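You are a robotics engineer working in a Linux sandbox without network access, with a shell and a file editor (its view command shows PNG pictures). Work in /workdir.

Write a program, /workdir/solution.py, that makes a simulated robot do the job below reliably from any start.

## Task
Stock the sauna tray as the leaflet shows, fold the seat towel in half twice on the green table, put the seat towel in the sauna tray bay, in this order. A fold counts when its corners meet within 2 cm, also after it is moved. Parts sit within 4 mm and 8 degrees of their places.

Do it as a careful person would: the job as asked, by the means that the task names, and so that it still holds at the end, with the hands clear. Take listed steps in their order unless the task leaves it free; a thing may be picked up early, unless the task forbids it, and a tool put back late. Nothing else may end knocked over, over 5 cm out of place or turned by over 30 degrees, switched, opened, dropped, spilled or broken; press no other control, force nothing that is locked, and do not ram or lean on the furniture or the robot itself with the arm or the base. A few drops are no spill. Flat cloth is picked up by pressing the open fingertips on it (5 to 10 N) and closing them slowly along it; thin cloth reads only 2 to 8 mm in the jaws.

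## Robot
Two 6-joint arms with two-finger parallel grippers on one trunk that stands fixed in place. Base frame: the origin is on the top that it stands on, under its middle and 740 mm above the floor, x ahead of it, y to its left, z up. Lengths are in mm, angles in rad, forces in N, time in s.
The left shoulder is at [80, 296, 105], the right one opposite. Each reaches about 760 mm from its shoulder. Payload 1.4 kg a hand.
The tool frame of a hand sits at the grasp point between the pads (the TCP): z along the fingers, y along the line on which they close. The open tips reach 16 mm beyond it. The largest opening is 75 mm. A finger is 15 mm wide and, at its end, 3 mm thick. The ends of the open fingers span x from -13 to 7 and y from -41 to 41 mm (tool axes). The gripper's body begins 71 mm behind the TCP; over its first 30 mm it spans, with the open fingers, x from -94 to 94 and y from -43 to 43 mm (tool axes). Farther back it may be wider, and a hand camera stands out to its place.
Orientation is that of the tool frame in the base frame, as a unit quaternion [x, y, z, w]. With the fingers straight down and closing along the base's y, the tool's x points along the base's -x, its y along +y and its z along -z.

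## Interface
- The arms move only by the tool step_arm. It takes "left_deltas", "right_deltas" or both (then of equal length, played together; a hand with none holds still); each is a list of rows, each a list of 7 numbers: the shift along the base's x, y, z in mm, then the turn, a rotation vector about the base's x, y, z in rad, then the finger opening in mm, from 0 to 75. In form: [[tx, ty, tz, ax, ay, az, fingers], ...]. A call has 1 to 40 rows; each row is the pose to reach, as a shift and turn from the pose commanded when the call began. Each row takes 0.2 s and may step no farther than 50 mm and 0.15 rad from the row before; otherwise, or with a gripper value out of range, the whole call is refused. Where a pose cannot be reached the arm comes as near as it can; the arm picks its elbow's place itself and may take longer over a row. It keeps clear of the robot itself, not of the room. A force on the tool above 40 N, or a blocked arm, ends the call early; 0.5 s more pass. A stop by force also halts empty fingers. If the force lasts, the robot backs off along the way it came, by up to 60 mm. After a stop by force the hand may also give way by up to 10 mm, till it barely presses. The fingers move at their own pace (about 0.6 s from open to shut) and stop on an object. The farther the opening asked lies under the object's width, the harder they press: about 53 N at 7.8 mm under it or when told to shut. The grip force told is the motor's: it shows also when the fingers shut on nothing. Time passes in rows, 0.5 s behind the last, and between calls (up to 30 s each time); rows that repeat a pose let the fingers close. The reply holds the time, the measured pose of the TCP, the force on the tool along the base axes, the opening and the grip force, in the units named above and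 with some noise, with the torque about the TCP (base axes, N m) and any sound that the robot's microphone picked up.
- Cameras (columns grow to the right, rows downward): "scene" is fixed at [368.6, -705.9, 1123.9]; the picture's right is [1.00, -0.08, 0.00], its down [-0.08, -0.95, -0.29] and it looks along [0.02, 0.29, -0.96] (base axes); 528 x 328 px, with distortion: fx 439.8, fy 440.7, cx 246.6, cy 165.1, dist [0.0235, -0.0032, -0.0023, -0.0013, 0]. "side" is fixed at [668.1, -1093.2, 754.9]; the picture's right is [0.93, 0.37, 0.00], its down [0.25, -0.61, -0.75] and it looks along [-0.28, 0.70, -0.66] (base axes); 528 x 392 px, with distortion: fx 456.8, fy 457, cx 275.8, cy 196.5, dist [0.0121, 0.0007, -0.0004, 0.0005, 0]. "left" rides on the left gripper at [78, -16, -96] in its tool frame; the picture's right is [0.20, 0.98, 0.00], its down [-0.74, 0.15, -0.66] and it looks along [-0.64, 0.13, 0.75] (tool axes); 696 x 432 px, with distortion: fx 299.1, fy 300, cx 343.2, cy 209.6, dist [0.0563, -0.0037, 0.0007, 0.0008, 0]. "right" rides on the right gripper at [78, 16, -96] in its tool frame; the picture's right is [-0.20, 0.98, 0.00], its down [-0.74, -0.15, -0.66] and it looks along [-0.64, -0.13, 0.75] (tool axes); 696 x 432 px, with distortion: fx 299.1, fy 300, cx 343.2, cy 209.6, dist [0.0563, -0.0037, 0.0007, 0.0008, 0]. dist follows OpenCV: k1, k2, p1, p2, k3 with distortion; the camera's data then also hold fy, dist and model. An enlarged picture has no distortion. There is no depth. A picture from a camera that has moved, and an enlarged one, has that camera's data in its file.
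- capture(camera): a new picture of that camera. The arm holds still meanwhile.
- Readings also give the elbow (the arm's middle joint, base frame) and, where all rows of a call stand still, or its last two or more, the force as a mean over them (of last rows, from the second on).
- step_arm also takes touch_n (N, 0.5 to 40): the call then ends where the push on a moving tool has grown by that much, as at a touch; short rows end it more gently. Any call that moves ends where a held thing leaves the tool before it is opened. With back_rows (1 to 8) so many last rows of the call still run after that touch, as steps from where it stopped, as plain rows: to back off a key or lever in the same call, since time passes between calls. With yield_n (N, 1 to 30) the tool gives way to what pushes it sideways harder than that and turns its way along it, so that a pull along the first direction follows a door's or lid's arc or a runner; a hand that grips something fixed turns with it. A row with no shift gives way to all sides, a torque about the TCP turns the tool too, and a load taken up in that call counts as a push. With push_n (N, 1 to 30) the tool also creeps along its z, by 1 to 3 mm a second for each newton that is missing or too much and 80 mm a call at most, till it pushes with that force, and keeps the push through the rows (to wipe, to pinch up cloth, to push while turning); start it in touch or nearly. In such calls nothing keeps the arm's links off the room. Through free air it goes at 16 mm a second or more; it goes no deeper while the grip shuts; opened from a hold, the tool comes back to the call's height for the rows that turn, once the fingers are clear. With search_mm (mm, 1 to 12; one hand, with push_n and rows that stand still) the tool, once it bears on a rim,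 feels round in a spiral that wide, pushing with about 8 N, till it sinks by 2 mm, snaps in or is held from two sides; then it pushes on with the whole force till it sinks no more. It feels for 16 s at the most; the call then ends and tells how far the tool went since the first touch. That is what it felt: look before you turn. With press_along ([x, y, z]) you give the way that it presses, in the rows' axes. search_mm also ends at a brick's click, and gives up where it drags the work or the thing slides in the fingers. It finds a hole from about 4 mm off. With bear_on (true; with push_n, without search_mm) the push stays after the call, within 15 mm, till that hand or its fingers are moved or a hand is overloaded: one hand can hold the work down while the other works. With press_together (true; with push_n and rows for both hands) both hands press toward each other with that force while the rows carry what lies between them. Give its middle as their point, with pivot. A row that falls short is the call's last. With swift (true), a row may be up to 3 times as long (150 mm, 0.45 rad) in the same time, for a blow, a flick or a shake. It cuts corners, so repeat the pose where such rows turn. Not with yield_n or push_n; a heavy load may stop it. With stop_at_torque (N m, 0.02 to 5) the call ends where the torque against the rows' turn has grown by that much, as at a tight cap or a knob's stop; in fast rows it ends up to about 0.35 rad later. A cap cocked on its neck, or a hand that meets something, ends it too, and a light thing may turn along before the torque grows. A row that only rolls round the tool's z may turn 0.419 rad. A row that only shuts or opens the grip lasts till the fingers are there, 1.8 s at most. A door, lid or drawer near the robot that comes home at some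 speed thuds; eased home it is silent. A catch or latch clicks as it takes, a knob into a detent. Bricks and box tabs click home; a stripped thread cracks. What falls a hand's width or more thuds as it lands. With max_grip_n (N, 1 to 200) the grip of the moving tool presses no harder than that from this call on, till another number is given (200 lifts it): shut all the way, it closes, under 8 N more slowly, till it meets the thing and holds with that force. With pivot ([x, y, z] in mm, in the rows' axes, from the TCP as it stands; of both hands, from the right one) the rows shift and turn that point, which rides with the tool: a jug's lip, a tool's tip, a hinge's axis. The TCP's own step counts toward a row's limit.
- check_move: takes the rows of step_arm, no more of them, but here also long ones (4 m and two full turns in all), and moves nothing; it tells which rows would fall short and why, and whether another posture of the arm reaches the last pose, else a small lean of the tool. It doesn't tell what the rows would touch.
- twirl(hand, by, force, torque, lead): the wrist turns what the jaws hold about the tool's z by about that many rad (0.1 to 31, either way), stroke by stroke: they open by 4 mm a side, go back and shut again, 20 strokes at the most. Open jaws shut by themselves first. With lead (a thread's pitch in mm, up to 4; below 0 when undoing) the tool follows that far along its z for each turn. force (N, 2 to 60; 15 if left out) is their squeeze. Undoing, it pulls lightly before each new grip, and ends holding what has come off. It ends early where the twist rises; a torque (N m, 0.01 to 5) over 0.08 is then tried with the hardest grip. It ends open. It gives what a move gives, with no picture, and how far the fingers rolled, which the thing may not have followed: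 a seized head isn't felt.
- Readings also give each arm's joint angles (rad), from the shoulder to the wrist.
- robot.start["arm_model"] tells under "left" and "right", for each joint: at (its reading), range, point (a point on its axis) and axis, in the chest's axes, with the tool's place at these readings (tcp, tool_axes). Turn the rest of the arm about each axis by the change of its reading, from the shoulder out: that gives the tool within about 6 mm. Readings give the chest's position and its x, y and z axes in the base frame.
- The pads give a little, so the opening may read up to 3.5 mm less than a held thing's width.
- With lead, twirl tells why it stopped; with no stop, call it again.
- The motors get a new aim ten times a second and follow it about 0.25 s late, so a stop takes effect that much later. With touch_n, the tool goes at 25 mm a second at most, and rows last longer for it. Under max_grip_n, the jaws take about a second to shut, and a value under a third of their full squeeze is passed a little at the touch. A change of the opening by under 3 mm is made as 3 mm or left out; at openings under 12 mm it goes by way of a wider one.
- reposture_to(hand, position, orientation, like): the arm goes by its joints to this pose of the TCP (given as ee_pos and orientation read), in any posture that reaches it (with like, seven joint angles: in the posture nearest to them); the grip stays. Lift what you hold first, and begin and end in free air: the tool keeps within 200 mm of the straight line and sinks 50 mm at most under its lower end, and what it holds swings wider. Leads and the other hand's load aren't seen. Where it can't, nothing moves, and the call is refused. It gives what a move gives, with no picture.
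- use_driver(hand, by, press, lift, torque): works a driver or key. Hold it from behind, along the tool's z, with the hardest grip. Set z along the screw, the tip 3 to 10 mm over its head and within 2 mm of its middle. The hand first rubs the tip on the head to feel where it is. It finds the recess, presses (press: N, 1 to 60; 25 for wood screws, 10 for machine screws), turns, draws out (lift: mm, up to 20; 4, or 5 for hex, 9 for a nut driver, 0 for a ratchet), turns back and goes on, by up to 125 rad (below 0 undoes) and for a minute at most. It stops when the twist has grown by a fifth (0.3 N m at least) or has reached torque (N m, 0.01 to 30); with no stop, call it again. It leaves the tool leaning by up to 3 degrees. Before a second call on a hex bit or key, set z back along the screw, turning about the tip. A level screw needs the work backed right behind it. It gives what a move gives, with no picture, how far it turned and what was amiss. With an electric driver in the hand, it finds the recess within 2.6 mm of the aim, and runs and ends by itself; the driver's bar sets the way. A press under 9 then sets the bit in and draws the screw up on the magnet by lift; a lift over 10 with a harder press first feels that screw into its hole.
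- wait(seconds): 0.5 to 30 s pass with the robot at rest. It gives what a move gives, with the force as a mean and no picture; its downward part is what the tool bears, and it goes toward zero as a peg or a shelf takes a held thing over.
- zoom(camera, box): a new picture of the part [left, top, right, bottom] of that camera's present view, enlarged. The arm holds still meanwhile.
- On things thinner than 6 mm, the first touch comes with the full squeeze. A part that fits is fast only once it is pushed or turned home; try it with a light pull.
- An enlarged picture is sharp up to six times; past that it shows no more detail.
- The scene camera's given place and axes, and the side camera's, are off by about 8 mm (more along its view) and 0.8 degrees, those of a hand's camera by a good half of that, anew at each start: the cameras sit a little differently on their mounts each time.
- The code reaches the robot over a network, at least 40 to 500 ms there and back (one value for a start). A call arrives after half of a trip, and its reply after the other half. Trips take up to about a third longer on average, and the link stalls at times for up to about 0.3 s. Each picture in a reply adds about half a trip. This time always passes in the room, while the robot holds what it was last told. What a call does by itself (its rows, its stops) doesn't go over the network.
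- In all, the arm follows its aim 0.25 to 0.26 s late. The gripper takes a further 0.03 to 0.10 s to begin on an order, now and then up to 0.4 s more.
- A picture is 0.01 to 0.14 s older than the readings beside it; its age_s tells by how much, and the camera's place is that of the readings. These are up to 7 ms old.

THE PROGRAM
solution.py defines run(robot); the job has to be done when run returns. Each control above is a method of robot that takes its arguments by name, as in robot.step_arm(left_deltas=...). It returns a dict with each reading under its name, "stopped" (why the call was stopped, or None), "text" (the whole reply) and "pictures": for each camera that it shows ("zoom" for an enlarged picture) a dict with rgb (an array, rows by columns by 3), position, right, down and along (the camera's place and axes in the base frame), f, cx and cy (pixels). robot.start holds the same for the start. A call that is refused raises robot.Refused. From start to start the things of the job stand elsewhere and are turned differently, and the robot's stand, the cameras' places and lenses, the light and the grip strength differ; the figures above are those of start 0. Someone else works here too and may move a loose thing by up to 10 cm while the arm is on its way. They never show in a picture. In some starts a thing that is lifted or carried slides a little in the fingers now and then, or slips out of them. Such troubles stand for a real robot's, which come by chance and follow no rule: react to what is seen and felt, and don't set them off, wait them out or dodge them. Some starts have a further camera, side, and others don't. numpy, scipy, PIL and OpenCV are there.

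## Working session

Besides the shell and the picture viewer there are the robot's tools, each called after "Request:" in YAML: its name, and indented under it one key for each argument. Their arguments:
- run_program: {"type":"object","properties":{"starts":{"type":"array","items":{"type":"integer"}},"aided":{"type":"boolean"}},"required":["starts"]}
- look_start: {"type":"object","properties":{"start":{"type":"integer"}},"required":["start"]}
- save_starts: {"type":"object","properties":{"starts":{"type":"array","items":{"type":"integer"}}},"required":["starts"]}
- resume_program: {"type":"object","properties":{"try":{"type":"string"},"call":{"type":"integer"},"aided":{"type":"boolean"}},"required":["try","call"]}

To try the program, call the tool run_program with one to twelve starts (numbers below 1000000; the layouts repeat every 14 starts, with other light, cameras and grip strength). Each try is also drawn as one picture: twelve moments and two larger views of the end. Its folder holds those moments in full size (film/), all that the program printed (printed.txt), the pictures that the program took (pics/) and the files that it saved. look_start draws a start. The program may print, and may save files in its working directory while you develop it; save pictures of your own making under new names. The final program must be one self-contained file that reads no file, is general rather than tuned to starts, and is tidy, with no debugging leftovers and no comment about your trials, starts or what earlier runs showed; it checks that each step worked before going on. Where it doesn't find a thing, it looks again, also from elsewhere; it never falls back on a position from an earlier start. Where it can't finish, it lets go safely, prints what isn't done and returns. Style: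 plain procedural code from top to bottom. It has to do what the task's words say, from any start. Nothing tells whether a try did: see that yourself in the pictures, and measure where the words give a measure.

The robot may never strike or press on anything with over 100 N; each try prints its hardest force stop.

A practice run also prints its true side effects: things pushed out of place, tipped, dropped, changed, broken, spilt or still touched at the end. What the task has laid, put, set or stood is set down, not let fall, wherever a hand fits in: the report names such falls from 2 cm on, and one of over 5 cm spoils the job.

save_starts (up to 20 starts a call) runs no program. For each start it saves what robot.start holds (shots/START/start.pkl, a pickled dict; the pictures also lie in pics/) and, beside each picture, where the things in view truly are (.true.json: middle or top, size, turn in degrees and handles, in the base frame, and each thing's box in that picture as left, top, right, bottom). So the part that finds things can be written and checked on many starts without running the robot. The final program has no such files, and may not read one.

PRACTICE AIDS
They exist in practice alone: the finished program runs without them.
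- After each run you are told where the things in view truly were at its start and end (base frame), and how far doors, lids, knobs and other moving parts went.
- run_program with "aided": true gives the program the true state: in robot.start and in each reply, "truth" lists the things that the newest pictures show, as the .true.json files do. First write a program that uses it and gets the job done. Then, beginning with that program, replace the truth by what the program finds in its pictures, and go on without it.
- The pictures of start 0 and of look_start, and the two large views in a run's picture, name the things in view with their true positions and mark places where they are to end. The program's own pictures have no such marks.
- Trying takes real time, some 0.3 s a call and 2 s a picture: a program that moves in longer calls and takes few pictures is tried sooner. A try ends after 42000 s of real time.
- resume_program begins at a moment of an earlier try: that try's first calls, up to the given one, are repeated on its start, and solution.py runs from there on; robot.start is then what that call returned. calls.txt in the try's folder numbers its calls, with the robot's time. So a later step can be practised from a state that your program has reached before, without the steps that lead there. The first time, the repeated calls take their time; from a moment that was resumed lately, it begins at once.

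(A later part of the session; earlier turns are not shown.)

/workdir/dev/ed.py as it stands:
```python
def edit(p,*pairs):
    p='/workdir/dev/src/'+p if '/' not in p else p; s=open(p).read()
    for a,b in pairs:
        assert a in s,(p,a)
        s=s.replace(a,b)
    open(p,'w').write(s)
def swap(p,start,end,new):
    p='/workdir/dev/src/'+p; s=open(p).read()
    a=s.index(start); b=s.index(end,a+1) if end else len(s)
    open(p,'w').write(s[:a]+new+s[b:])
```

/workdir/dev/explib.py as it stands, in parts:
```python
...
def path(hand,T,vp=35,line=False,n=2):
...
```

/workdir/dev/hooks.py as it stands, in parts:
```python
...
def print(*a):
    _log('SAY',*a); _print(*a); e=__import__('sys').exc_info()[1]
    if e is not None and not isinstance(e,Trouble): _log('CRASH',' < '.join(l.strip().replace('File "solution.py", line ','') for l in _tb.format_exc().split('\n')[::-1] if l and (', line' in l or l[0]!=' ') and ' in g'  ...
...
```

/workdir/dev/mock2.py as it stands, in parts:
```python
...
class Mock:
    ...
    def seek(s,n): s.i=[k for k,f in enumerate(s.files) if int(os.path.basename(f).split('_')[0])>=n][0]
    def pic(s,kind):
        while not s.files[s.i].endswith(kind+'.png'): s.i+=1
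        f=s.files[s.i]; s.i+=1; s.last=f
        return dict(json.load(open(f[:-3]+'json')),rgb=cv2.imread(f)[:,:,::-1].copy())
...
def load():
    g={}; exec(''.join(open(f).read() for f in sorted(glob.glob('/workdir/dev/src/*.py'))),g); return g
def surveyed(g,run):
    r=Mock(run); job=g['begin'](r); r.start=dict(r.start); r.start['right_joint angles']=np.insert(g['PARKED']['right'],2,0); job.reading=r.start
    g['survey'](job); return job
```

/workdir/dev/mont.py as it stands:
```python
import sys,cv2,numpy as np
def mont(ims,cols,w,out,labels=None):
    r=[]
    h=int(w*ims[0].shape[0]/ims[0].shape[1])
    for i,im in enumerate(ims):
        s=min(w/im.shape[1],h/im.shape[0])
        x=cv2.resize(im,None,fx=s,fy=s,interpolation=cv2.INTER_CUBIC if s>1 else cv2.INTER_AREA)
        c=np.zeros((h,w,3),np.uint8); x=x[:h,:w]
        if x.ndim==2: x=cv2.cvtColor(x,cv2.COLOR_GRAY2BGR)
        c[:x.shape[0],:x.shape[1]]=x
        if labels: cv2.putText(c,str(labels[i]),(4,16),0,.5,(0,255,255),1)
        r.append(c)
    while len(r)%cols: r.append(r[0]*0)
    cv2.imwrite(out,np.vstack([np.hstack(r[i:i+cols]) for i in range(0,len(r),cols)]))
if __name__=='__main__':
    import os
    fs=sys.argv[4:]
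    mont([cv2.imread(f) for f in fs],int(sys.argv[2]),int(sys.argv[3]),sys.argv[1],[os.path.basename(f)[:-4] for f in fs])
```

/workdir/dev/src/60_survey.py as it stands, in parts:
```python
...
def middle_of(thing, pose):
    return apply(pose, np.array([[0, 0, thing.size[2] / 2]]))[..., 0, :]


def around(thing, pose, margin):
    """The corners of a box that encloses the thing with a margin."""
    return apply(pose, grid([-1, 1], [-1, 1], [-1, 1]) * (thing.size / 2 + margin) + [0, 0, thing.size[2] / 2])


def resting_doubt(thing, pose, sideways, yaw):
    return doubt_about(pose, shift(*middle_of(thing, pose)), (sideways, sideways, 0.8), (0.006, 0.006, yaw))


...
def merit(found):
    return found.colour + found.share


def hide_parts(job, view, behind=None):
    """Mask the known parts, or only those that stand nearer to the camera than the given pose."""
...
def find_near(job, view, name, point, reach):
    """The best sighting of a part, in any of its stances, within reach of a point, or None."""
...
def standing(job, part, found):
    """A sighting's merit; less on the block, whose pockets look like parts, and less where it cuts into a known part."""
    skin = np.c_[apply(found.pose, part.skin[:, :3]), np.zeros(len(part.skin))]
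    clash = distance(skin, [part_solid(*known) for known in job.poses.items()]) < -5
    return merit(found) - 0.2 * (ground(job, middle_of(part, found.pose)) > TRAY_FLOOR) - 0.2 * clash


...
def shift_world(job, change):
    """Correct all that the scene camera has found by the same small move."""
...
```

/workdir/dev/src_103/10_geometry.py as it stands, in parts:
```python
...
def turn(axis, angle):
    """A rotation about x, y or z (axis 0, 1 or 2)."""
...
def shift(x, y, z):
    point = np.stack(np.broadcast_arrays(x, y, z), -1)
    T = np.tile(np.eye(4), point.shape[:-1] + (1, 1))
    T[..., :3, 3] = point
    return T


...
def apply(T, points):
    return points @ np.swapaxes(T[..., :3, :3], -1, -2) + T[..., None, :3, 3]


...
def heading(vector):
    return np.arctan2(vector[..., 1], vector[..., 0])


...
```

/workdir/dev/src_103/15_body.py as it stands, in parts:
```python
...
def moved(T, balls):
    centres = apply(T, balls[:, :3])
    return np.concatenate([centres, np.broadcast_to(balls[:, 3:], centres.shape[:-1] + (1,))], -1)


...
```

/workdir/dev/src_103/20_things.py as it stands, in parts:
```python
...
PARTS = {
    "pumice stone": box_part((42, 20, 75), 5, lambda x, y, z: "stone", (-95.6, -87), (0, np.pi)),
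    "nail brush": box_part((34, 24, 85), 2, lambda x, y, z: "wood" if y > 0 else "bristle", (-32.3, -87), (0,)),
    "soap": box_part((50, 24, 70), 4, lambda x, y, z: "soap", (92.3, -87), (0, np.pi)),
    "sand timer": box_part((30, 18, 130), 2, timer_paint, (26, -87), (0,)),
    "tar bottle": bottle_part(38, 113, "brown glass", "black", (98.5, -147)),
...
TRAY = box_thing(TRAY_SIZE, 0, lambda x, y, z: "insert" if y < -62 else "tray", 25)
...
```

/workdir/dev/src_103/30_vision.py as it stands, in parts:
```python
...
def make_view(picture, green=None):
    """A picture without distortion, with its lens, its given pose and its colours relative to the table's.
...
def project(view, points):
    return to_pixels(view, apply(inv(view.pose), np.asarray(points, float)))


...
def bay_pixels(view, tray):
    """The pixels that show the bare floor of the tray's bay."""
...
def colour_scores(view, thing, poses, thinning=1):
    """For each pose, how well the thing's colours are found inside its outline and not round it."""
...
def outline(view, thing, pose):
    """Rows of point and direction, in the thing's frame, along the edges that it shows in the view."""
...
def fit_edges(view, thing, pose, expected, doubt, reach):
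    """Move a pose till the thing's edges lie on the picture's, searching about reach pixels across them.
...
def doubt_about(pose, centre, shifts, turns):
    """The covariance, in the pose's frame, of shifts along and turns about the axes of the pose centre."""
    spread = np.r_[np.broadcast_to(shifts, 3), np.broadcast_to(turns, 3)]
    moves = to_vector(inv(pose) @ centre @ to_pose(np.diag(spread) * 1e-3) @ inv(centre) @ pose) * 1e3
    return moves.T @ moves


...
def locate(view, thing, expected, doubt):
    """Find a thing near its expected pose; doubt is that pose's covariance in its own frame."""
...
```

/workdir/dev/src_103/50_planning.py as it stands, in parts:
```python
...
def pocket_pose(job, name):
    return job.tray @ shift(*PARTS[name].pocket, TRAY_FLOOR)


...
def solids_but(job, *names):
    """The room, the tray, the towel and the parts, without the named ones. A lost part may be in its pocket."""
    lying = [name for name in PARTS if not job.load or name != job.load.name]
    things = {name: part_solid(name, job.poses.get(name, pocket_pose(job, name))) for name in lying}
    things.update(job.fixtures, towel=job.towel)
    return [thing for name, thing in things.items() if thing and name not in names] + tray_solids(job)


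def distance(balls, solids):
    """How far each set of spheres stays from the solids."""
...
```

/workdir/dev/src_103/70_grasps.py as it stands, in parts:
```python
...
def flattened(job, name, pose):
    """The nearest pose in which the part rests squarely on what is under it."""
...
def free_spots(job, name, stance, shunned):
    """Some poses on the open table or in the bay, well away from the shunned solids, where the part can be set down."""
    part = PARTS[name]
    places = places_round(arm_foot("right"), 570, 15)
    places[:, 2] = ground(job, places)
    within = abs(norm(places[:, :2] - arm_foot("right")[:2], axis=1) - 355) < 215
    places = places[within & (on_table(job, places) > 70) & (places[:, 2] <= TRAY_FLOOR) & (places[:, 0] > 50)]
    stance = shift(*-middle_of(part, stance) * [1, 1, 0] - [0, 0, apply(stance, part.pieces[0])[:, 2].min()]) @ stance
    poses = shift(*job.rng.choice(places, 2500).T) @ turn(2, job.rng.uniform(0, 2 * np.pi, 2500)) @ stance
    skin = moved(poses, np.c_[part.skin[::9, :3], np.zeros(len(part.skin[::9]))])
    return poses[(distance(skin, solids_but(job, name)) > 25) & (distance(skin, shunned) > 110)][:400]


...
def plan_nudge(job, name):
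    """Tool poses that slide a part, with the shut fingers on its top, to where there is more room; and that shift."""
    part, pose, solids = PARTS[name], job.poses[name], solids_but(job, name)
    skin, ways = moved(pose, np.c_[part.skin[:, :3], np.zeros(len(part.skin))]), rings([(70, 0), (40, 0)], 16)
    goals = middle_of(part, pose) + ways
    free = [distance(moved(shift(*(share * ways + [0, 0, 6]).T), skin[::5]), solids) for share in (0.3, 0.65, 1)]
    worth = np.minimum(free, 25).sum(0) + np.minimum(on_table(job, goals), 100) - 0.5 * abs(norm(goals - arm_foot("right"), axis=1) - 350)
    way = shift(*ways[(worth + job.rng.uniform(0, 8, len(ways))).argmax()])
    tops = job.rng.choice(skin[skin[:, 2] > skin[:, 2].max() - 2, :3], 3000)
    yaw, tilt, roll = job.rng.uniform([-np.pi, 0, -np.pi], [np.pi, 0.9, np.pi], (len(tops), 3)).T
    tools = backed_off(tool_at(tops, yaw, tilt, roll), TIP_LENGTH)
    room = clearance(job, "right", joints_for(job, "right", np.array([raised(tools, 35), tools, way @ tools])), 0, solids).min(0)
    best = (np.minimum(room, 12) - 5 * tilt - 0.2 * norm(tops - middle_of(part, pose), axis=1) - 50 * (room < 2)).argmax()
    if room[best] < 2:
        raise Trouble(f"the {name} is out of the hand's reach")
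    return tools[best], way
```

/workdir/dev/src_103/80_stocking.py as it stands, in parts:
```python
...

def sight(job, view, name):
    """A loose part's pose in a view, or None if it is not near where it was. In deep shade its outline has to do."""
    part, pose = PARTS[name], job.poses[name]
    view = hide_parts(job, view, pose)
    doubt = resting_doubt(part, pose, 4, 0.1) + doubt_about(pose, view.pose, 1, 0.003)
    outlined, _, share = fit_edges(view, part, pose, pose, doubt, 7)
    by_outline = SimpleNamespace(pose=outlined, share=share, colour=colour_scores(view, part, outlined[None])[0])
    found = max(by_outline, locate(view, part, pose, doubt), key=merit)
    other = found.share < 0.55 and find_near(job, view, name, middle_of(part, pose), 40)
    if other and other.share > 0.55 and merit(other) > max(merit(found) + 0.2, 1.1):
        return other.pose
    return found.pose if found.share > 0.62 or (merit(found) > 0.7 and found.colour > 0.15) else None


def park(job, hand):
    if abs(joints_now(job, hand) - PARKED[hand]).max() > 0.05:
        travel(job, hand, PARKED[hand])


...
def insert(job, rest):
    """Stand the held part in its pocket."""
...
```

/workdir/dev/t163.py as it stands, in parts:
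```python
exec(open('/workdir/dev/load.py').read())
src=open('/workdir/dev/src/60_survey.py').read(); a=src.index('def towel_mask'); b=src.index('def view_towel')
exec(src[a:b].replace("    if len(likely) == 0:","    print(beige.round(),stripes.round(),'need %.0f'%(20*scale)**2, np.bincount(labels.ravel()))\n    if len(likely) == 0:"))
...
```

View /workdir/tmp/m.png

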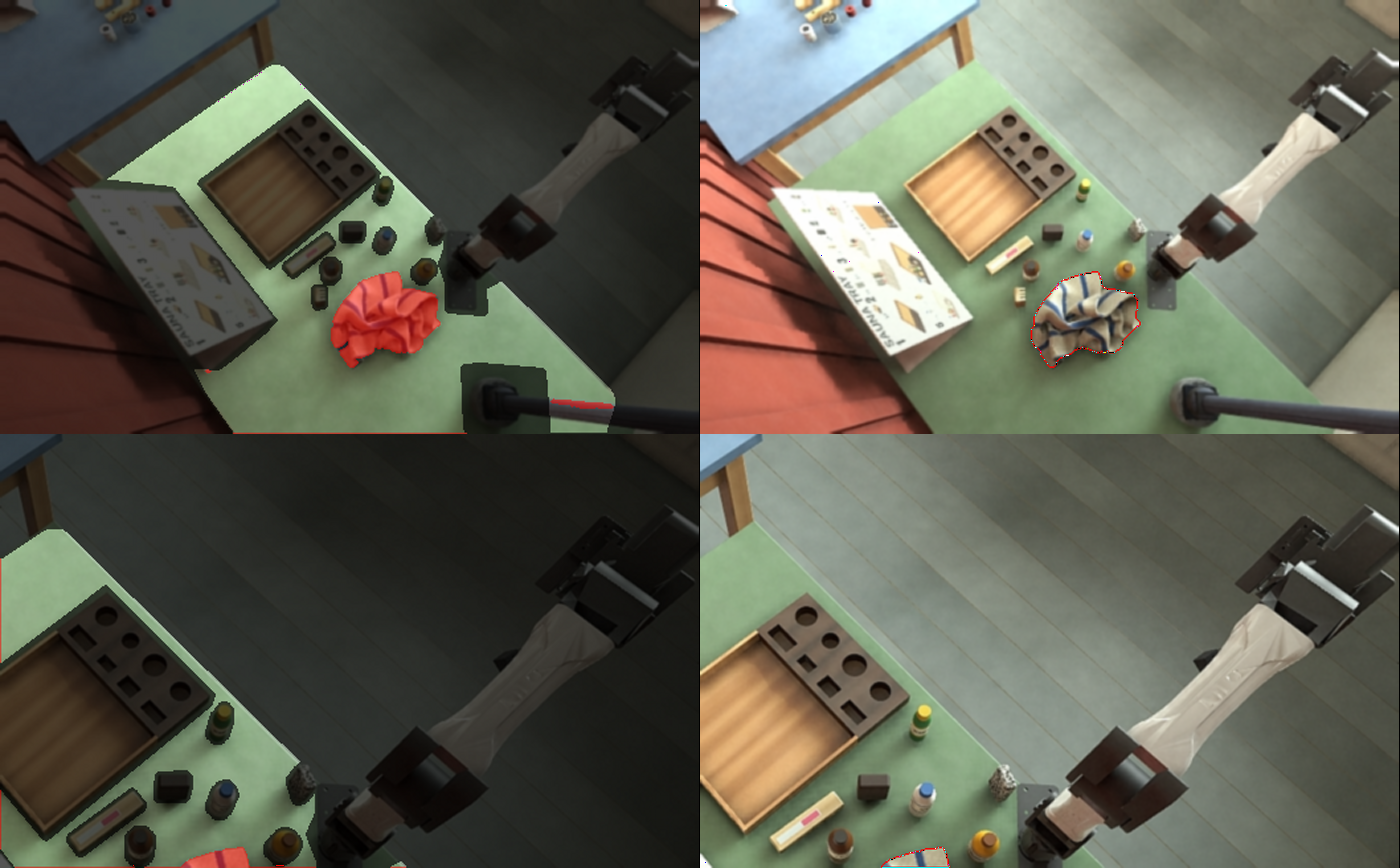

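```bash
cd /workdir && ls runs/103_start335/pics | awk -F_ '$1>=228 && $1<=300' | grep png | tr '\n' ' '; python dev/mont.py tmp/m.png 3 600 runs/103_start335/pics/{266,269,296,299,326,329}_right.png; grep -n "def look" -A32 dev/src/*.py | cut -d- -f3- | head -60; grep -n "def ground" -A14 dev/src/*.py | cut -d- -f3-; grep -n "def solids_but" -A22 dev/src/*.py | cut -d- -f3-
```

```text
228_zoom.png 230_right.png 232_right.png 239_right.png 244_scene.png 245_zoom.png 246_scene.png 247_zoom.png 248_zoom.png 249_zoom.png 250_scene.png 251_zoom.png 252_zoom.png 253_zoom.png 254_zoom.png 255_zoom.png 256_zoom.png 257_zoom.png 258_zoom.png 259_zoom.png 260_zoom.png 261_zoom.png 262_zoom.png 263_zoom.png 266_right.png 269_right.png 274_scene.png 275_zoom.png 276_scene.png 277_zoom.png 278_zoom.png 279_zoom.png 280_scene.png 281_zoom.png 282_zoom.png 283_zoom.png 284_zoom.png 285_zoom.png 286_zoom.png 287_zoom.png 288_zoom.png 289_zoom.png 290_zoom.png 291_zoom.png 292_zoom.png 293_zoom.png 296_right.png 299_right.png dev/src/40_arms.py:141:def look(job, camera, points=None):
    """A view from a camera, enlarged on the points if there are any, with its true pose and the robot masked out."""
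    whole = job.cameras[camera]
    if points is None:
        view = make_view(job.robot.capture(camera=camera)["pictures"][camera], whole.green)
    else:
        whole.pose = job.scene_pose if camera == "scene" else tool_now(job, camera) @ mount(job, camera)
        pixels = np.clip(project(whole, points), 0, whole.size)
        half = whole.size / 2 * np.clip((np.ptp(pixels, axis=0) / whole.size).max(), 1 / 6, 1)
        middle = np.clip((pixels.min(0) + pixels.max(0)) / 2, half, whole.size - half)
        box = np.clip(np.r_[middle - half, middle + half], 0, np.tile(whole.size, 2)).tolist()
        view = make_view(job.robot.zoom(camera=camera, box=box)["pictures"]["zoom"], whole.green)
    view.pose = job.scene_pose if camera == "scene" else tool_now(job, camera) @ mount(job, camera)
    if points is not None:
        view.scale = view.lens[0, 0] / norm(np.mean(points, 0) - view.pose[:3, 3])
    directions = unit(grid(*[(-1, 0, 1)] * 3))
    for hand in SIDE:
        pieces = body_now(job, hand)
        for balls in pieces[:5] if hand == camera else pieces:
            margin = 1.5 if hand == camera else 10
            hide(view, (balls[:, None, :3] + (balls[:, None, 3:] + margin) * directions).reshape(-1, 3))
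    if job.tray is not None:
        view.bay = bay_pixels(view, job.tray)
    return view

dev/src/80_stocking.py:91:def look_over(job, name):
    """Check the loose parts from above the named one, and look anew for those that are not in their places."""
    if len(job.poses) < len(PARTS):
        search(job, name)
    for _ in range(3):
        face(job, "right", middle_of(PARTS[name], job.poses[name]), 230, 300)
        known = len(job.poses)
        check_parts(job, "right")
        if len(job.poses) < known:
            find_parts(job, "right")
        if len(job.poses) >= known and name in job.poses:
            return
        search(job, name)


def load_pose(job):
    return tool_now(job, "right") @ job.load.held


def tool_for(job, pose):
    """The tool's pose that gives the held part this pose."""
    return pose @ inv(job.load.held)


def slid(job):
    """How far the held part is thought to have slid in the fingers."""
    return norm(middle_of(PARTS[job.load.name], job.load.held) - middle_of(PARTS[job.load.name], job.load.taken))


def agreement(view, part, pose, doubt, reach):
    """How well the view's edges and colours bear out that the part is close to this pose."""
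    pose, _, share = fit_edges(view, part, pose, pose, doubt, reach)
    return share + colour_scores(view, part, pose[None])[0] + edge_scores(view, outline(view, part, pose), pose[None], 1)[0]
dev/src/50_planning.py:33:def ground(job, points):
    """The height of table, bay or pocket block under the points."""
    flat = (points[..., :2] - job.tray[:2, 3]) @ job.tray[:2, :2]
    in_bay = (abs(flat - BAY_MIDDLE) < np.array(BAY_SIZE) / 2).all(-1)
    return np.where(in_bay, TRAY_FLOOR, TRAY_SIZE[2] * (abs(flat) < np.array(TRAY_SIZE[:2]) / 2).all(-1))


def solids_but(job, *names):
    """The room, the tray, the towel and the parts, without the named ones. A lost part may be in its pocket."""
    lying = [name for name in PARTS if not job.load or name != job.load.name]
    things = {name: part_solid(name, job.poses.get(name, pocket_pose(job, name))) for name in lying}
    things.update(job.fixtures, towel=job.towel)
    return [thing for name, thing in things.items() if thing and name not in names] + tray_solids(job)


dev/src/50_planning.py:40:def solids_but(job, *names):
    """The room, the tray, the towel and the parts, without the named ones. A lost part may be in its pocket."""
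    lying = [name for name in PARTS if not job.load or name != job.load.name]
    things = {name: part_solid(name, job.poses.get(name, pocket_pose(job, name))) for name in lying}
    things.update(job.fixtures, towel=job.towel)
    return [thing for name, thing in things.items() if thing and name not in names] + tray_solids(job)


def distance(balls, solids):
    """How far each set of spheres stays from the solids."""
    centres = balls[..., :3].reshape(-1, 3).astype(np.float32)
    nearest = np.full(len(centres), 200, np.float32)
    for thing in solids:
        x, y, z = abs(thing.inverse[:3, :3] @ centres.T + thing.inverse[:3, 3:]) - thing.half[:, None]
        x, y = x + thing.radius, y + thing.radius
        flat = np.sqrt(np.maximum(x, 0) ** 2 + np.maximum(y, 0) ** 2) + np.minimum(np.maximum(x, y), 0) - thing.radius
        outside = np.sqrt(np.maximum(flat, 0) ** 2 + np.maximum(z, 0) ** 2)
        nearest = np.minimum(nearest, outside + np.minimum(np.maximum(flat, z), 0))
    return (nearest.reshape(balls.shape[:-1]) - balls[..., 3]).min(-1)


def apart(balls, others):
    """How far each set of spheres stays from another."""
```

View /workdir/tmp/m.png

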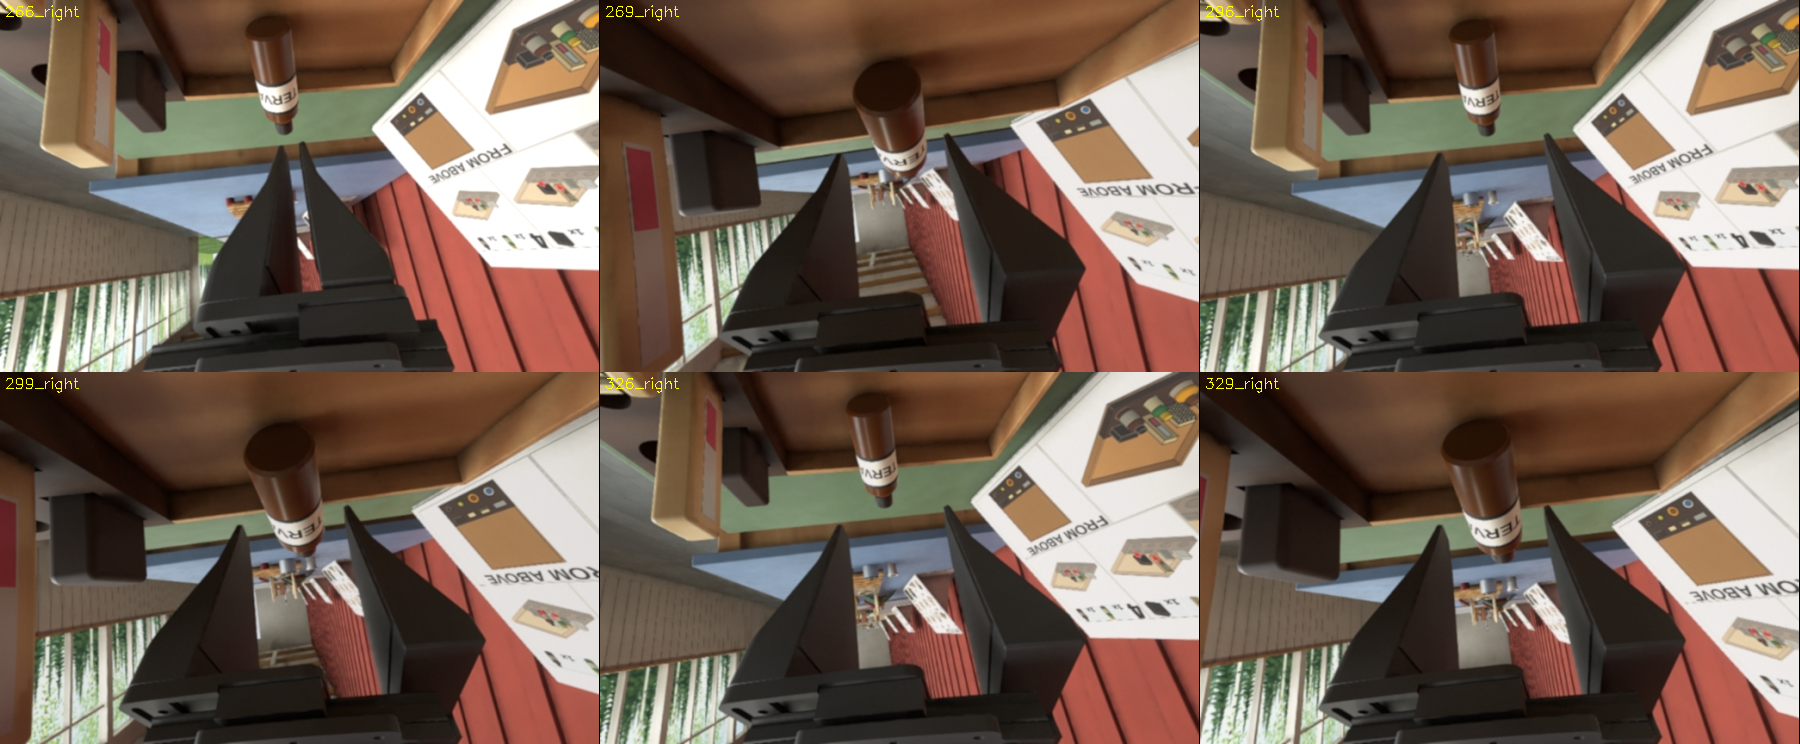

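```bash
cd /workdir/dev && python - <<'E'
from ed import *
swap('80_stocking.py','def sight(job, view, name):','def park(job, hand):','''def find_propped(job, view, name):
    """The best sighting of a lying part with one end up on the tray, the towel or another part, or None."""
    part, flat, props = PARTS[name], flattened(job, name, job.poses[name]), solids_but(job, name, *job.fixtures)
    middle, seen, sightings = middle_of(part, flat), middle_of(part, job.poses[name]), []
    pivot, ray = shift(*middle) @ turn(2, heading(flat[:3, 2])), (view.pose[:3, 3] - seen) / (view.pose[2, 3] - seen[2])
    for slope in (-0.55, -0.3, 0.3, 0.55):
        place = seen + ray * (middle[2] + 0.45 * abs(slope) * part.size[2] - seen[2])
        pose = shift(*place - middle) @ pivot @ turn(1, slope) @ inv(pivot) @ flat
        if distance(skin_of(part, pose), props) < 15:
            sightings.append(locate(view, part, pose, doubt_about(pose, shift(*place), (6, 6, 4), 0.1)))
    return max((found for found in sightings if distance(skin_of(part, found.pose), props) < 8), key=merit, default=None)


def sight(job, view, name):
    """A loose part's pose in a view, or None if it is not near where it was. In deep shade its outline has to do."""
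    part, pose = PARTS[name], job.poses[name]
    view = hide_parts(job, view, pose)
    doubt = resting_doubt(part, pose, 4, 0.1) + doubt_about(pose, view.pose, 1, 0.003)
    outlined, _, share = fit_edges(view, part, pose, pose, doubt, 7)
    by_outline = SimpleNamespace(pose=outlined, share=share, colour=colour_scores(view, part, outlined[None])[0])
    found = max(by_outline, locate(view, part, pose, doubt), key=merit)
    others = [found.share < 0.55 and find_near(job, view, name, middle_of(part, pose), 40),
              found.share < 0.8 and pose[2, 2] < 0.7 and find_propped(job, view, name)]
    other = max(filter(None, others), key=merit, default=None)
    if other and other.share > 0.55 and merit(other) > max(merit(found) + 0.2, 1.1):
        return other.pose
    return found.pose if found.share > 0.62 or (merit(found) > 0.7 and found.colour > 0.15) else None


''')
edit('60_survey.py',('''def resting_doubt(''','''def skin_of(part, poses, thinning=1):
    """Points all over the part, as spheres without a radius."""
    return moved(poses, part.skin[::thinning, :4] * [1, 1, 1, 0])


def resting_doubt('''),
('''    skin = np.c_[apply(found.pose, part.skin[:, :3]), np.zeros(len(part.skin))]
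    clash = distance(skin, [''','''    clash = distance(skin_of(part, found.pose), ['''))
edit('70_grasps.py',('''    skin = moved(poses, np.c_[part.skin[::9, :3], np.zeros(len(part.skin[::9]))])
''','''    skin = skin_of(part, poses, 9)
'''),('moved(pose, np.c_[part.skin[:, :3], np.zeros(len(part.skin))])','skin_of(part, pose)'))
E
grep -n "def moved" -A6 src/*.py; grep -n "def tray_solids" -A14 src/*.py | cut -d- -f3-
cat > t190.py <<'E'
import sys,time; sys.path.insert(0,'/workdir/dev')
from mock2 import *; from mont import mont
g=load(); globals().update(g)
run='103_start335'
if not os.path.exists('/workdir/tmp/j335.pkl'):
    job=surveyed(g,run); r=job.robot; job.robot=None; pickle.dump(job,open('/workdir/tmp/j335.pkl','wb'))
job=pickle.load(open('/workdir/tmp/j335.pkl','rb')); r=job.robot=Mock(run)
shift_world(job, shift(502,-502,0)@turn(2,-np.pi/4)@inv(job.tray))
for n in list(PARTS)[:4]: job.stocked.append(n); job.poses[n]=pocket_pose(job,n)
name='tar bottle'; part=PARTS[name]; del job.poses[name]
def show(p): return None if p is None else (middle_of(part,p).round(0), np.degrees(np.arcsin(p[2,2])).round(0), np.degrees(heading(p[:3,2])).round(0))
r.seek(263); v=make_view(r.pic('zoom'),job.cameras['scene'].green); v.pose=job.scene_pose; v.scale=v.lens[0,0]/1150; v.bay=bay_pixels(v,job.tray)
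f=find_near(job,v,name,np.array([600,-553,20.]),40); print('scene flat',show(f.pose),f.share,f.colour)
job.poses[name]=first=f.pose
o=find_propped(job,v,name); print('scene propped',show(o.pose),o.share,o.colour)
ims=[]
def draw(v,p):
    im=np.uint8(v.rgb[:,:,::-1]).copy()
    if p is not None:
        for u in project(v,apply(p,outline(v,part,p)[:,:3])): cv2.circle(im,tuple(np.int32(u+.5)),1,(0,255,0),-1)
    ims.append(im)
draw(v,o.pose)
fp=g['find_propped']
def fp2(*a):
    o=fp(*a); print('   propped',o and (show(o.pose),round(o.share,2),round(o.colour,2))); return o
g['find_propped']=fp2
for pair in [(266,269),(296,299),(326,329),(390,393),(544,547),(574,576)]:
    job.poses[name]=first
    for n in pair:
        r.seek(n); v=make_view(r.pic('right'),job.cameras['right'].green)
        v.hidden[330:]=1
        vv=hide_parts(job,v)
        t=locate(vv,TRAY,job.tray,doubt_about(job.tray,v.pose,6,0.04))
        v.pose=job.tray@inv(t.pose)@v.pose; v.bay=bay_pixels(v,job.tray)
        t0=time.time(); p=sight(job,v,name)
        print(n,round(t.share,2),show(p), p is not None and norm(around(part,p,0)-around(part,job.poses[name],0),axis=1).max().round(),round(time.time()-t0,1))
        draw(v,p)
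        if p is not None: job.poses[name]=p
mont(ims[:12],3,600,'/workdir/tmp/m.png')
E
time python t190.py
```

```text
src/15_body.py:8:def moved(T, balls):
src/15_body.py-9-    centres = apply(T, balls[:, :3])
src/15_body.py-10-    return np.concatenate([centres, np.broadcast_to(balls[:, 3:], centres.shape[:-1] + (1,))], -1)
src/15_body.py-11-
src/15_body.py-12-
src/15_body.py-13-def hand_spheres(hand, opening):
src/15_body.py-14-    """The convex pieces of a hand in its tool frame, each as rows of centre and radius."""
src/50_planning.py:24:def tray_solids(job):
    """The block with the pockets and the three walls of the bay."""
    width, depth, top = TRAY_SIZE
    wall, block = (width - BAY_SIZE[0]) / 2, depth / 2 + BAY_MIDDLE[1] - BAY_SIZE[1] / 2
    boxes = [(0, (block - depth) / 2, width, block), (0, (depth - wall) / 2, width, wall),
             ((width - wall) / 2, 0, wall, depth), ((wall - width) / 2, 0, wall, depth)]
    return [solid(job.tray @ shift(x, y, 0), (*size, top)) for x, y, *size in boxes]


def ground(job, points):
    """The height of table, bay or pocket block under the points."""
    flat = (points[..., :2] - job.tray[:2, 3]) @ job.tray[:2, :2]
    in_bay = (abs(flat - BAY_MIDDLE) < np.array(BAY_SIZE) / 2).all(-1)
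    return np.where(in_bay, TRAY_FLOOR, TRAY_SIZE[2] * (abs(flat) < np.array(TRAY_SIZE[:2]) / 2).all(-1))
Traceback (most recent call last):
  File "/workdir/dev/t190.py", line 13, in <module>
    f=find_near(job,v,name,np.array([600,-553,20.]),40); print('scene flat',show(f.pose),f.share,f.colour)
                                                                                 ^^^^^^
AttributeError: 'NoneType' object has no attribute 'pose'

real	0m27.625s
user	0m29.995s
sys	0m0.236s
```

View /workdir/tmp/m.png

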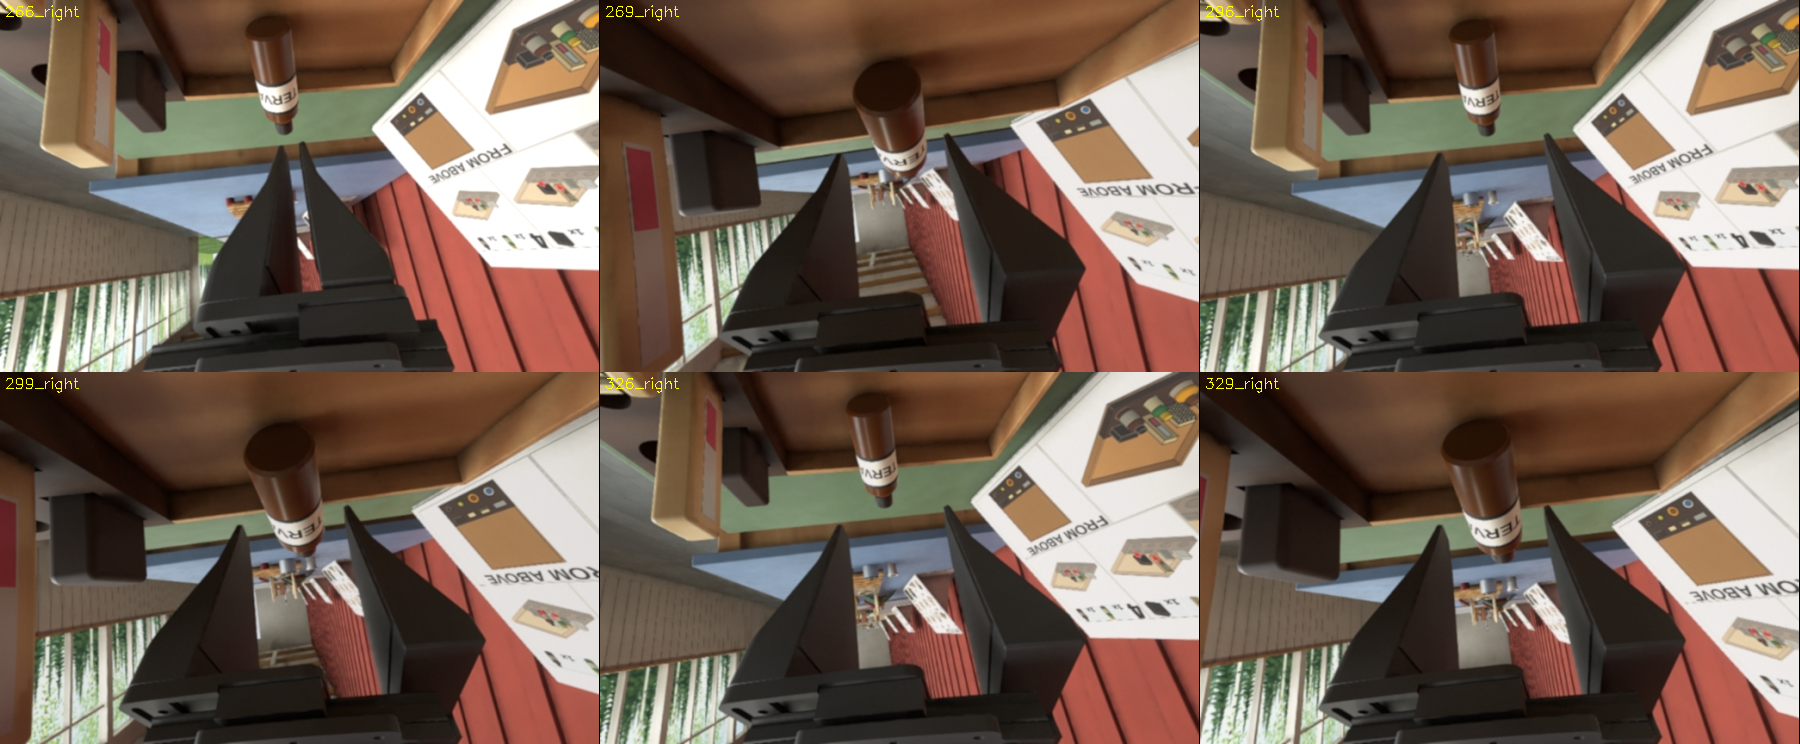

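```bash
cd /workdir && python dev/mont.py tmp/m.png 4 400 runs/103_start335/pics/{260,261,262,263}_zoom.png; cd dev; python - <<'E'
import pickle,numpy as np
j=pickle.load(open('/workdir/tmp/j335.pkl','rb')); print(j.tray.round(2), j.scene_pose.round(2))
E
```

```text
[[   0.69    0.72    0.    510.12]
 [  -0.72    0.69    0.   -504.69]
 [   0.      0.      1.      0.  ]
 [   0.      0.      0.      1.  ]] [[ 8.70000e-01 -4.70000e-01  1.30000e-01  3.03740e+02]
 [-4.90000e-01 -8.40000e-01  2.40000e-01 -6.93110e+02]
 [-1.00000e-02 -2.70000e-01 -9.60000e-01  1.12697e+03]
 [ 0.00000e+00  0.00000e+00  0.00000e+00  1.00000e+00]]
```

View /workdir/tmp/m.png

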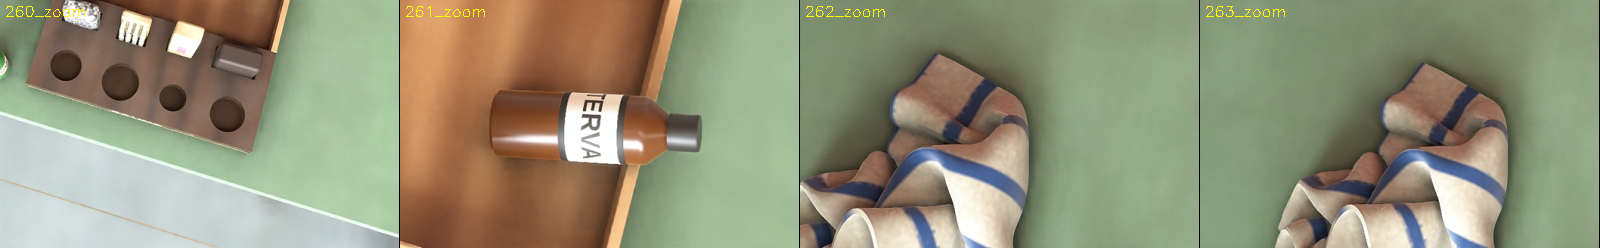

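```bash
cd /workdir/dev && sed -i 's/r.seek(263)/r.seek(261)/' t190.py && time python t190.py
```

```text
scene flat (array([ 603., -550.,   24.]), np.float64(-0.0), np.float64(-32.0)) 0.5765613864890775 0.6150937968907562
scene propped (array([ 600., -553.,   40.]), np.float64(18.0), np.float64(-36.0)) 0.5754289817368404 0.6228765109592869
   propped ((array([ 595., -550.,   44.]), np.float64(18.0), np.float64(-37.0)), np.float64(0.63), np.float64(0.53))
266 0.8 (array([ 595., -550.,   44.]), np.float64(18.0), np.float64(-37.0)) 42.0 0.7
   propped ((array([ 609., -569.,   42.]), np.float64(-3.0), np.float64(-38.0)), np.float64(0.32), np.float64(0.34))
269 0.39 None False 0.7
   propped ((array([ 597., -555.,   43.]), np.float64(17.0), np.float64(-38.0)), np.float64(0.65), np.float64(0.55))
296 0.49 (array([ 597., -555.,   43.]), np.float64(17.0), np.float64(-38.0)) 40.0 0.7
   propped ((array([ 603., -566.,   41.]), np.float64(-1.0), np.float64(-40.0)), np.float64(0.39), np.float64(0.32))
299 0.34 (array([ 588., -554.,   41.]), np.float64(17.0), np.float64(-40.0)) 10.0 0.7
   propped ((array([ 595., -550.,   44.]), np.float64(18.0), np.float64(-37.0)), np.float64(0.64), np.float64(0.54))
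326 0.8 (array([ 595., -550.,   44.]), np.float64(18.0), np.float64(-37.0)) 41.0 0.8
   propped ((array([ 606., -561.,   38.]), np.float64(20.0), np.float64(-38.0)), np.float64(0.37), np.float64(0.39))
329 0.8 (array([ 598., -555.,   43.]), np.float64(18.0), np.float64(-38.0)) 7.0 0.8
   propped ((array([ 597., -551.,   45.]), np.float64(16.0), np.float64(-37.0)), np.float64(0.65), np.float64(0.53))
390 0.7 (array([ 597., -551.,   45.]), np.float64(16.0), np.float64(-37.0)) 38.0 0.8
   propped ((array([ 610., -563.,   37.]), np.float64(20.0), np.float64(-41.0)), np.float64(0.27), np.float64(0.49))
393 0.76 (array([ 597., -554.,   43.]), np.float64(16.0), np.float64(-38.0)) 5.0 0.8
   propped ((array([ 598., -552.,   44.]), np.float64(16.0), np.float64(-37.0)), np.float64(0.65), np.float64(0.52))
544 0.79 (array([ 598., -552.,   44.]), np.float64(16.0), np.float64(-37.0)) 38.0 0.8
   propped ((array([ 619., -569.,   39.]), np.float64(-1.0), np.float64(-36.0)), np.float64(0.32), np.float64(0.35))
547 0.46 None False 0.7
   propped ((array([ 598., -552.,   44.]), np.float64(16.0), np.float64(-37.0)), np.float64(0.63), np.float64(0.53))
574 0.81 (array([ 598., -552.,   44.]), np.float64(16.0), np.float64(-37.0)) 38.0 0.8
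   propped ((array([ 598., -565.,   39.]), np.float64(20.0), np.float64(-39.0)), np.float64(0.43), np.float64(0.39))
576 0.46 (array([ 590., -560.,   44.]), np.float64(16.0), np.float64(-37.0)) 12.0 0.3
real	0m13.962s
user	0m16.272s
sys	0m0.308s
```

View /workdir/tmp/m.png

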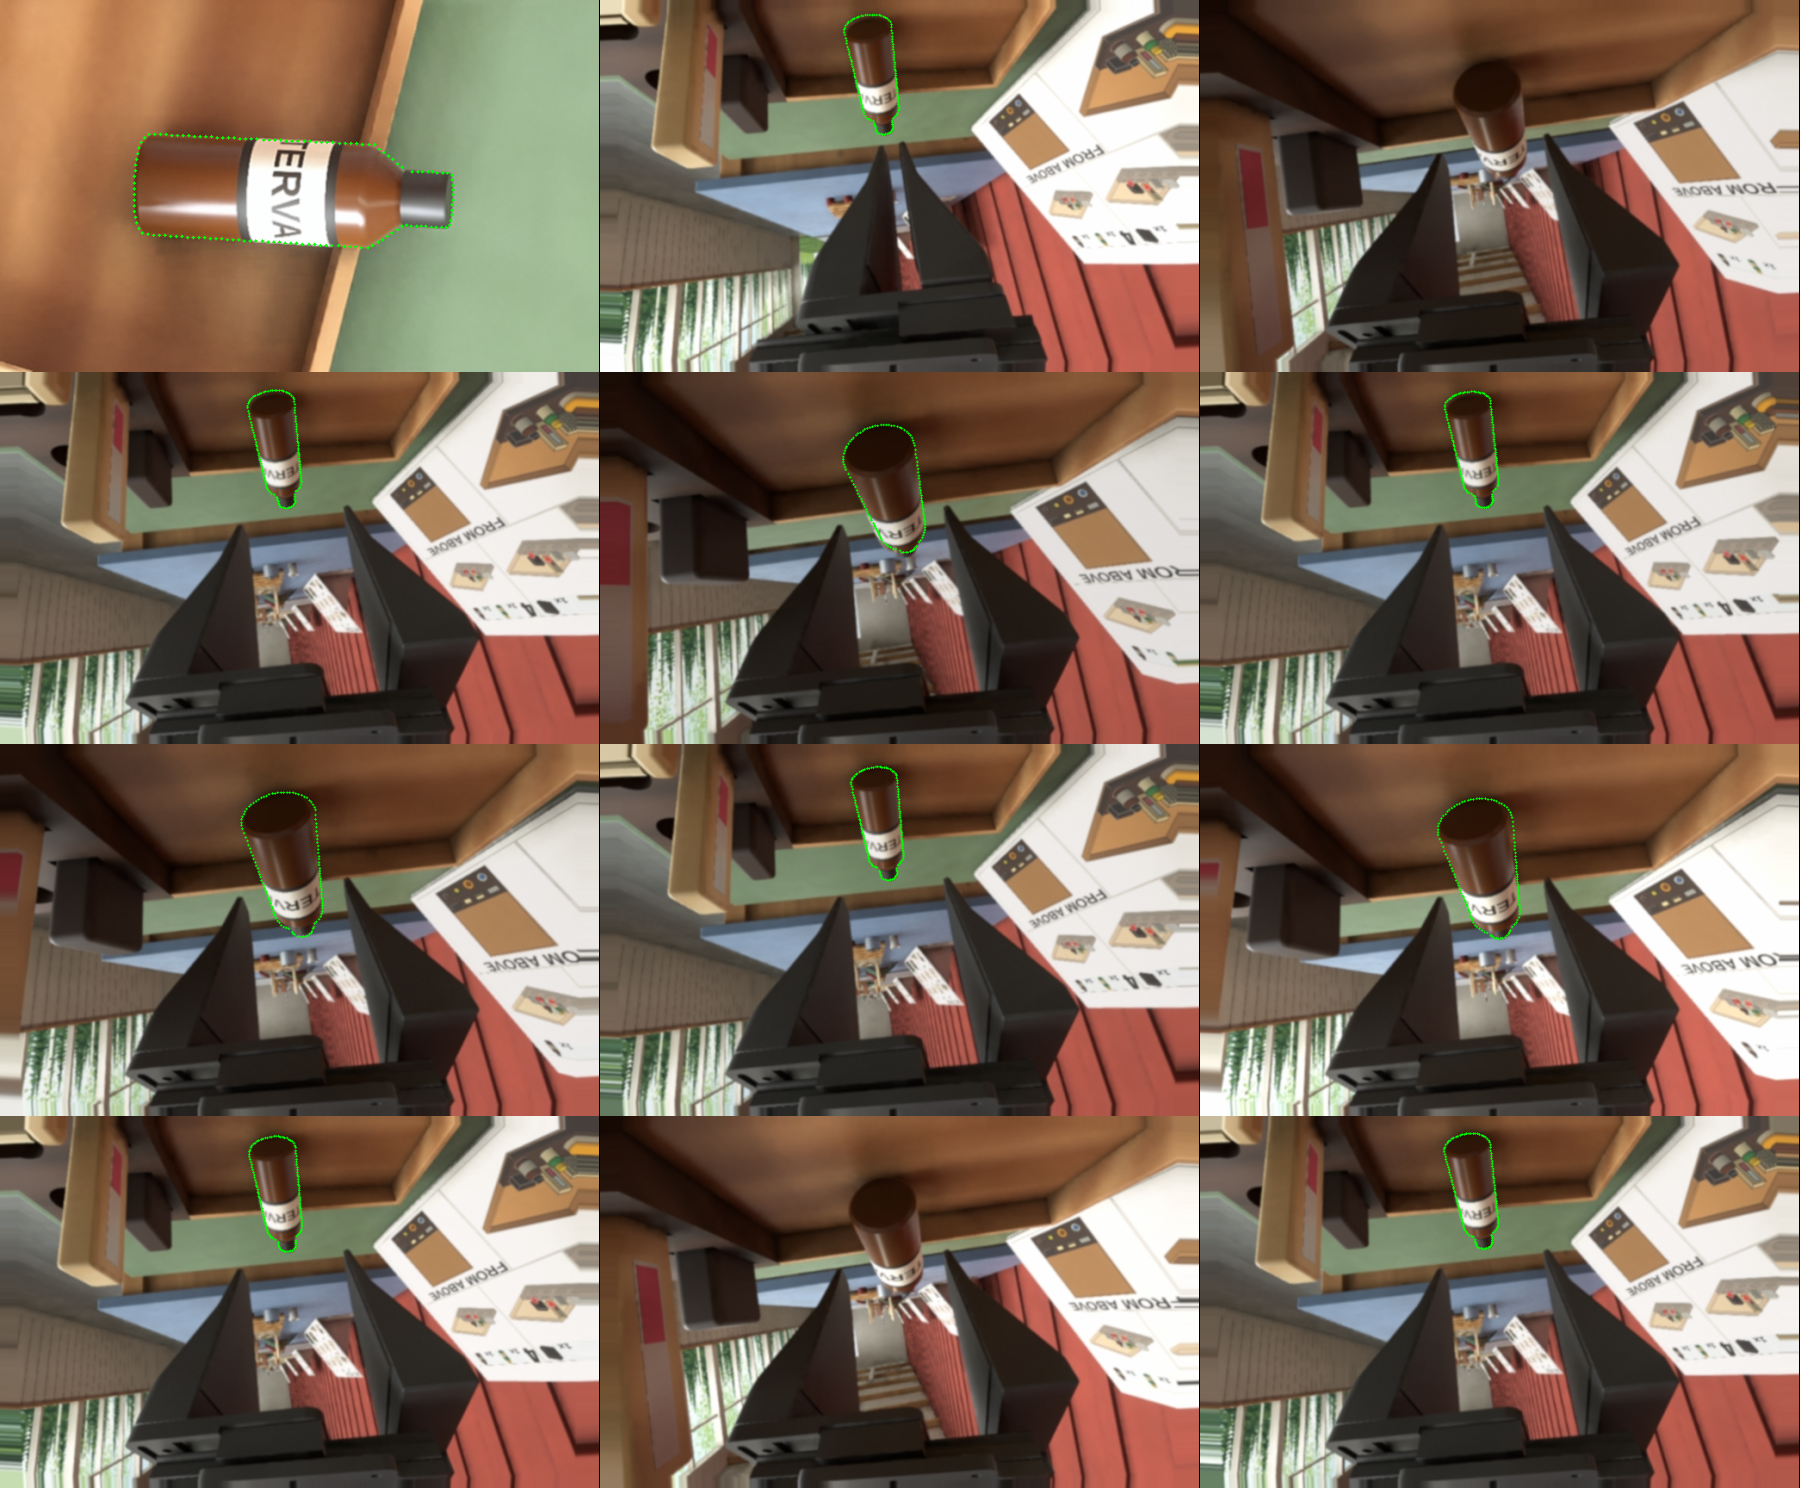

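```bash
cd /workdir/dev && python - <<'E'
from ed import *
edit('80_stocking.py',('''    others = [found.share < 0.55 and find_near(job, view, name, middle_of(part, pose), 40),
              found.share < 0.8 and pose[2, 2] < 0.7 and find_propped(job, view, name)]
    other = max(filter(None, others), key=merit, default=None)
    if other and other.share > 0.55 and merit(other) > max(merit(found) + 0.2, 1.1):
        return other.pose
''','''    other = found.share < 0.55 and find_near(job, view, name, middle_of(part, pose), 40)
    if other and other.share > 0.55 and merit(other) > max(merit(found) + 0.2, 1.1):
        found = other
    propped = found.share < 0.8 and pose[2, 2] < 0.7 and find_propped(job, view, name)
    if propped and merit(propped) > max(merit(found) + 0.2, 0.95):
        found = propped
'''))
E
python t190.py | grep -v propped; cd /workdir; for f in runs/09[0-9]_*/printed.txt runs/10*/printed.txt; do n=$(grep -c "Trying again" $f); [ $n -gt 2 ] && echo $f $n $(tail -1 $f | cut -c1-60); done; cat dev/spread.py
```

```text
scene flat (array([ 603., -550.,   24.]), np.float64(-0.0), np.float64(-32.0)) 0.5765613864890775 0.6150937968907562
266 0.8 (array([ 595., -550.,   44.]), np.float64(18.0), np.float64(-37.0)) 42.0 0.8
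269 0.39 None False 0.7
296 0.49 (array([ 597., -555.,   43.]), np.float64(17.0), np.float64(-38.0)) 40.0 0.8
299 0.34 (array([ 588., -554.,   41.]), np.float64(17.0), np.float64(-40.0)) 10.0 0.8
326 0.8 (array([ 595., -550.,   44.]), np.float64(18.0), np.float64(-37.0)) 41.0 0.8
329 0.8 (array([ 598., -555.,   43.]), np.float64(18.0), np.float64(-38.0)) 7.0 0.8
390 0.7 (array([ 597., -551.,   45.]), np.float64(16.0), np.float64(-37.0)) 38.0 0.8
393 0.76 (array([ 597., -554.,   43.]), np.float64(16.0), np.float64(-38.0)) 5.0 0.8
544 0.79 (array([ 598., -552.,   44.]), np.float64(16.0), np.float64(-37.0)) 38.0 0.8
547 0.46 None False 0.7
574 0.81 (array([ 598., -552.,   44.]), np.float64(16.0), np.float64(-37.0)) 38.0 0.8
576 0.46 (array([ 590., -560.,   44.]), np.float64(16.0), np.float64(-37.0)) 12.0 0.3
runs/101_start328/printed.txt 6 The tray is stocked, and the folded towel lies in its bay.
runs/103_start334/printed.txt 29 Stopped because the hand has no way to take the nail brush w
runs/103_start335/printed.txt 10 Stopped because the tar bottle is no longer where it was. No
runs/103_start336/printed.txt 4 The tray is stocked, and the folded towel lies in its bay.
runs/103_start337/printed.txt 5 The tray is stocked, and the folded towel lies in its bay.
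import numpy as np, itertools, sys, json
D={322:[[537,-585,22],[545,-585,15],[534,-577,9],[532,-578,30]],
323:[[546,-588,19],[545,-586,13],[538,-578,9],[532,-580,27]],
324:[[537,-587,19],[542,-584,14],[535,-576,9],[526,-578,27]],
325:[[542,-588,18],[541,-583,14],[536,-575,9],[530,-579,29]],
326:[[540,-584,21],[544,-585,12],[531,-578,9],[532,-579,32]],
327:[[541,-577,14],[531,-587,16],[526,-575,26],[536,-567,9]],
328:[[540,-587,19],[547,-581,15],[539,-575,9],[531,-577,27]],
329:[[542,-581,19],[543,-582,11],[532,-573,9],[530,-576,26]]}
for k,c in D.items():
    c=np.array(c,float)
    h=max(np.linalg.norm((a-b)[:2]) for a,b in itertools.combinations(c,2))
    f=max(np.linalg.norm((a-b)) for a,b in itertools.combinations(c,2))
    m=np.linalg.norm(c-c.mean(0),axis=1).max()
    print(k, round(h,1), round(f,1), round(m,1))
```

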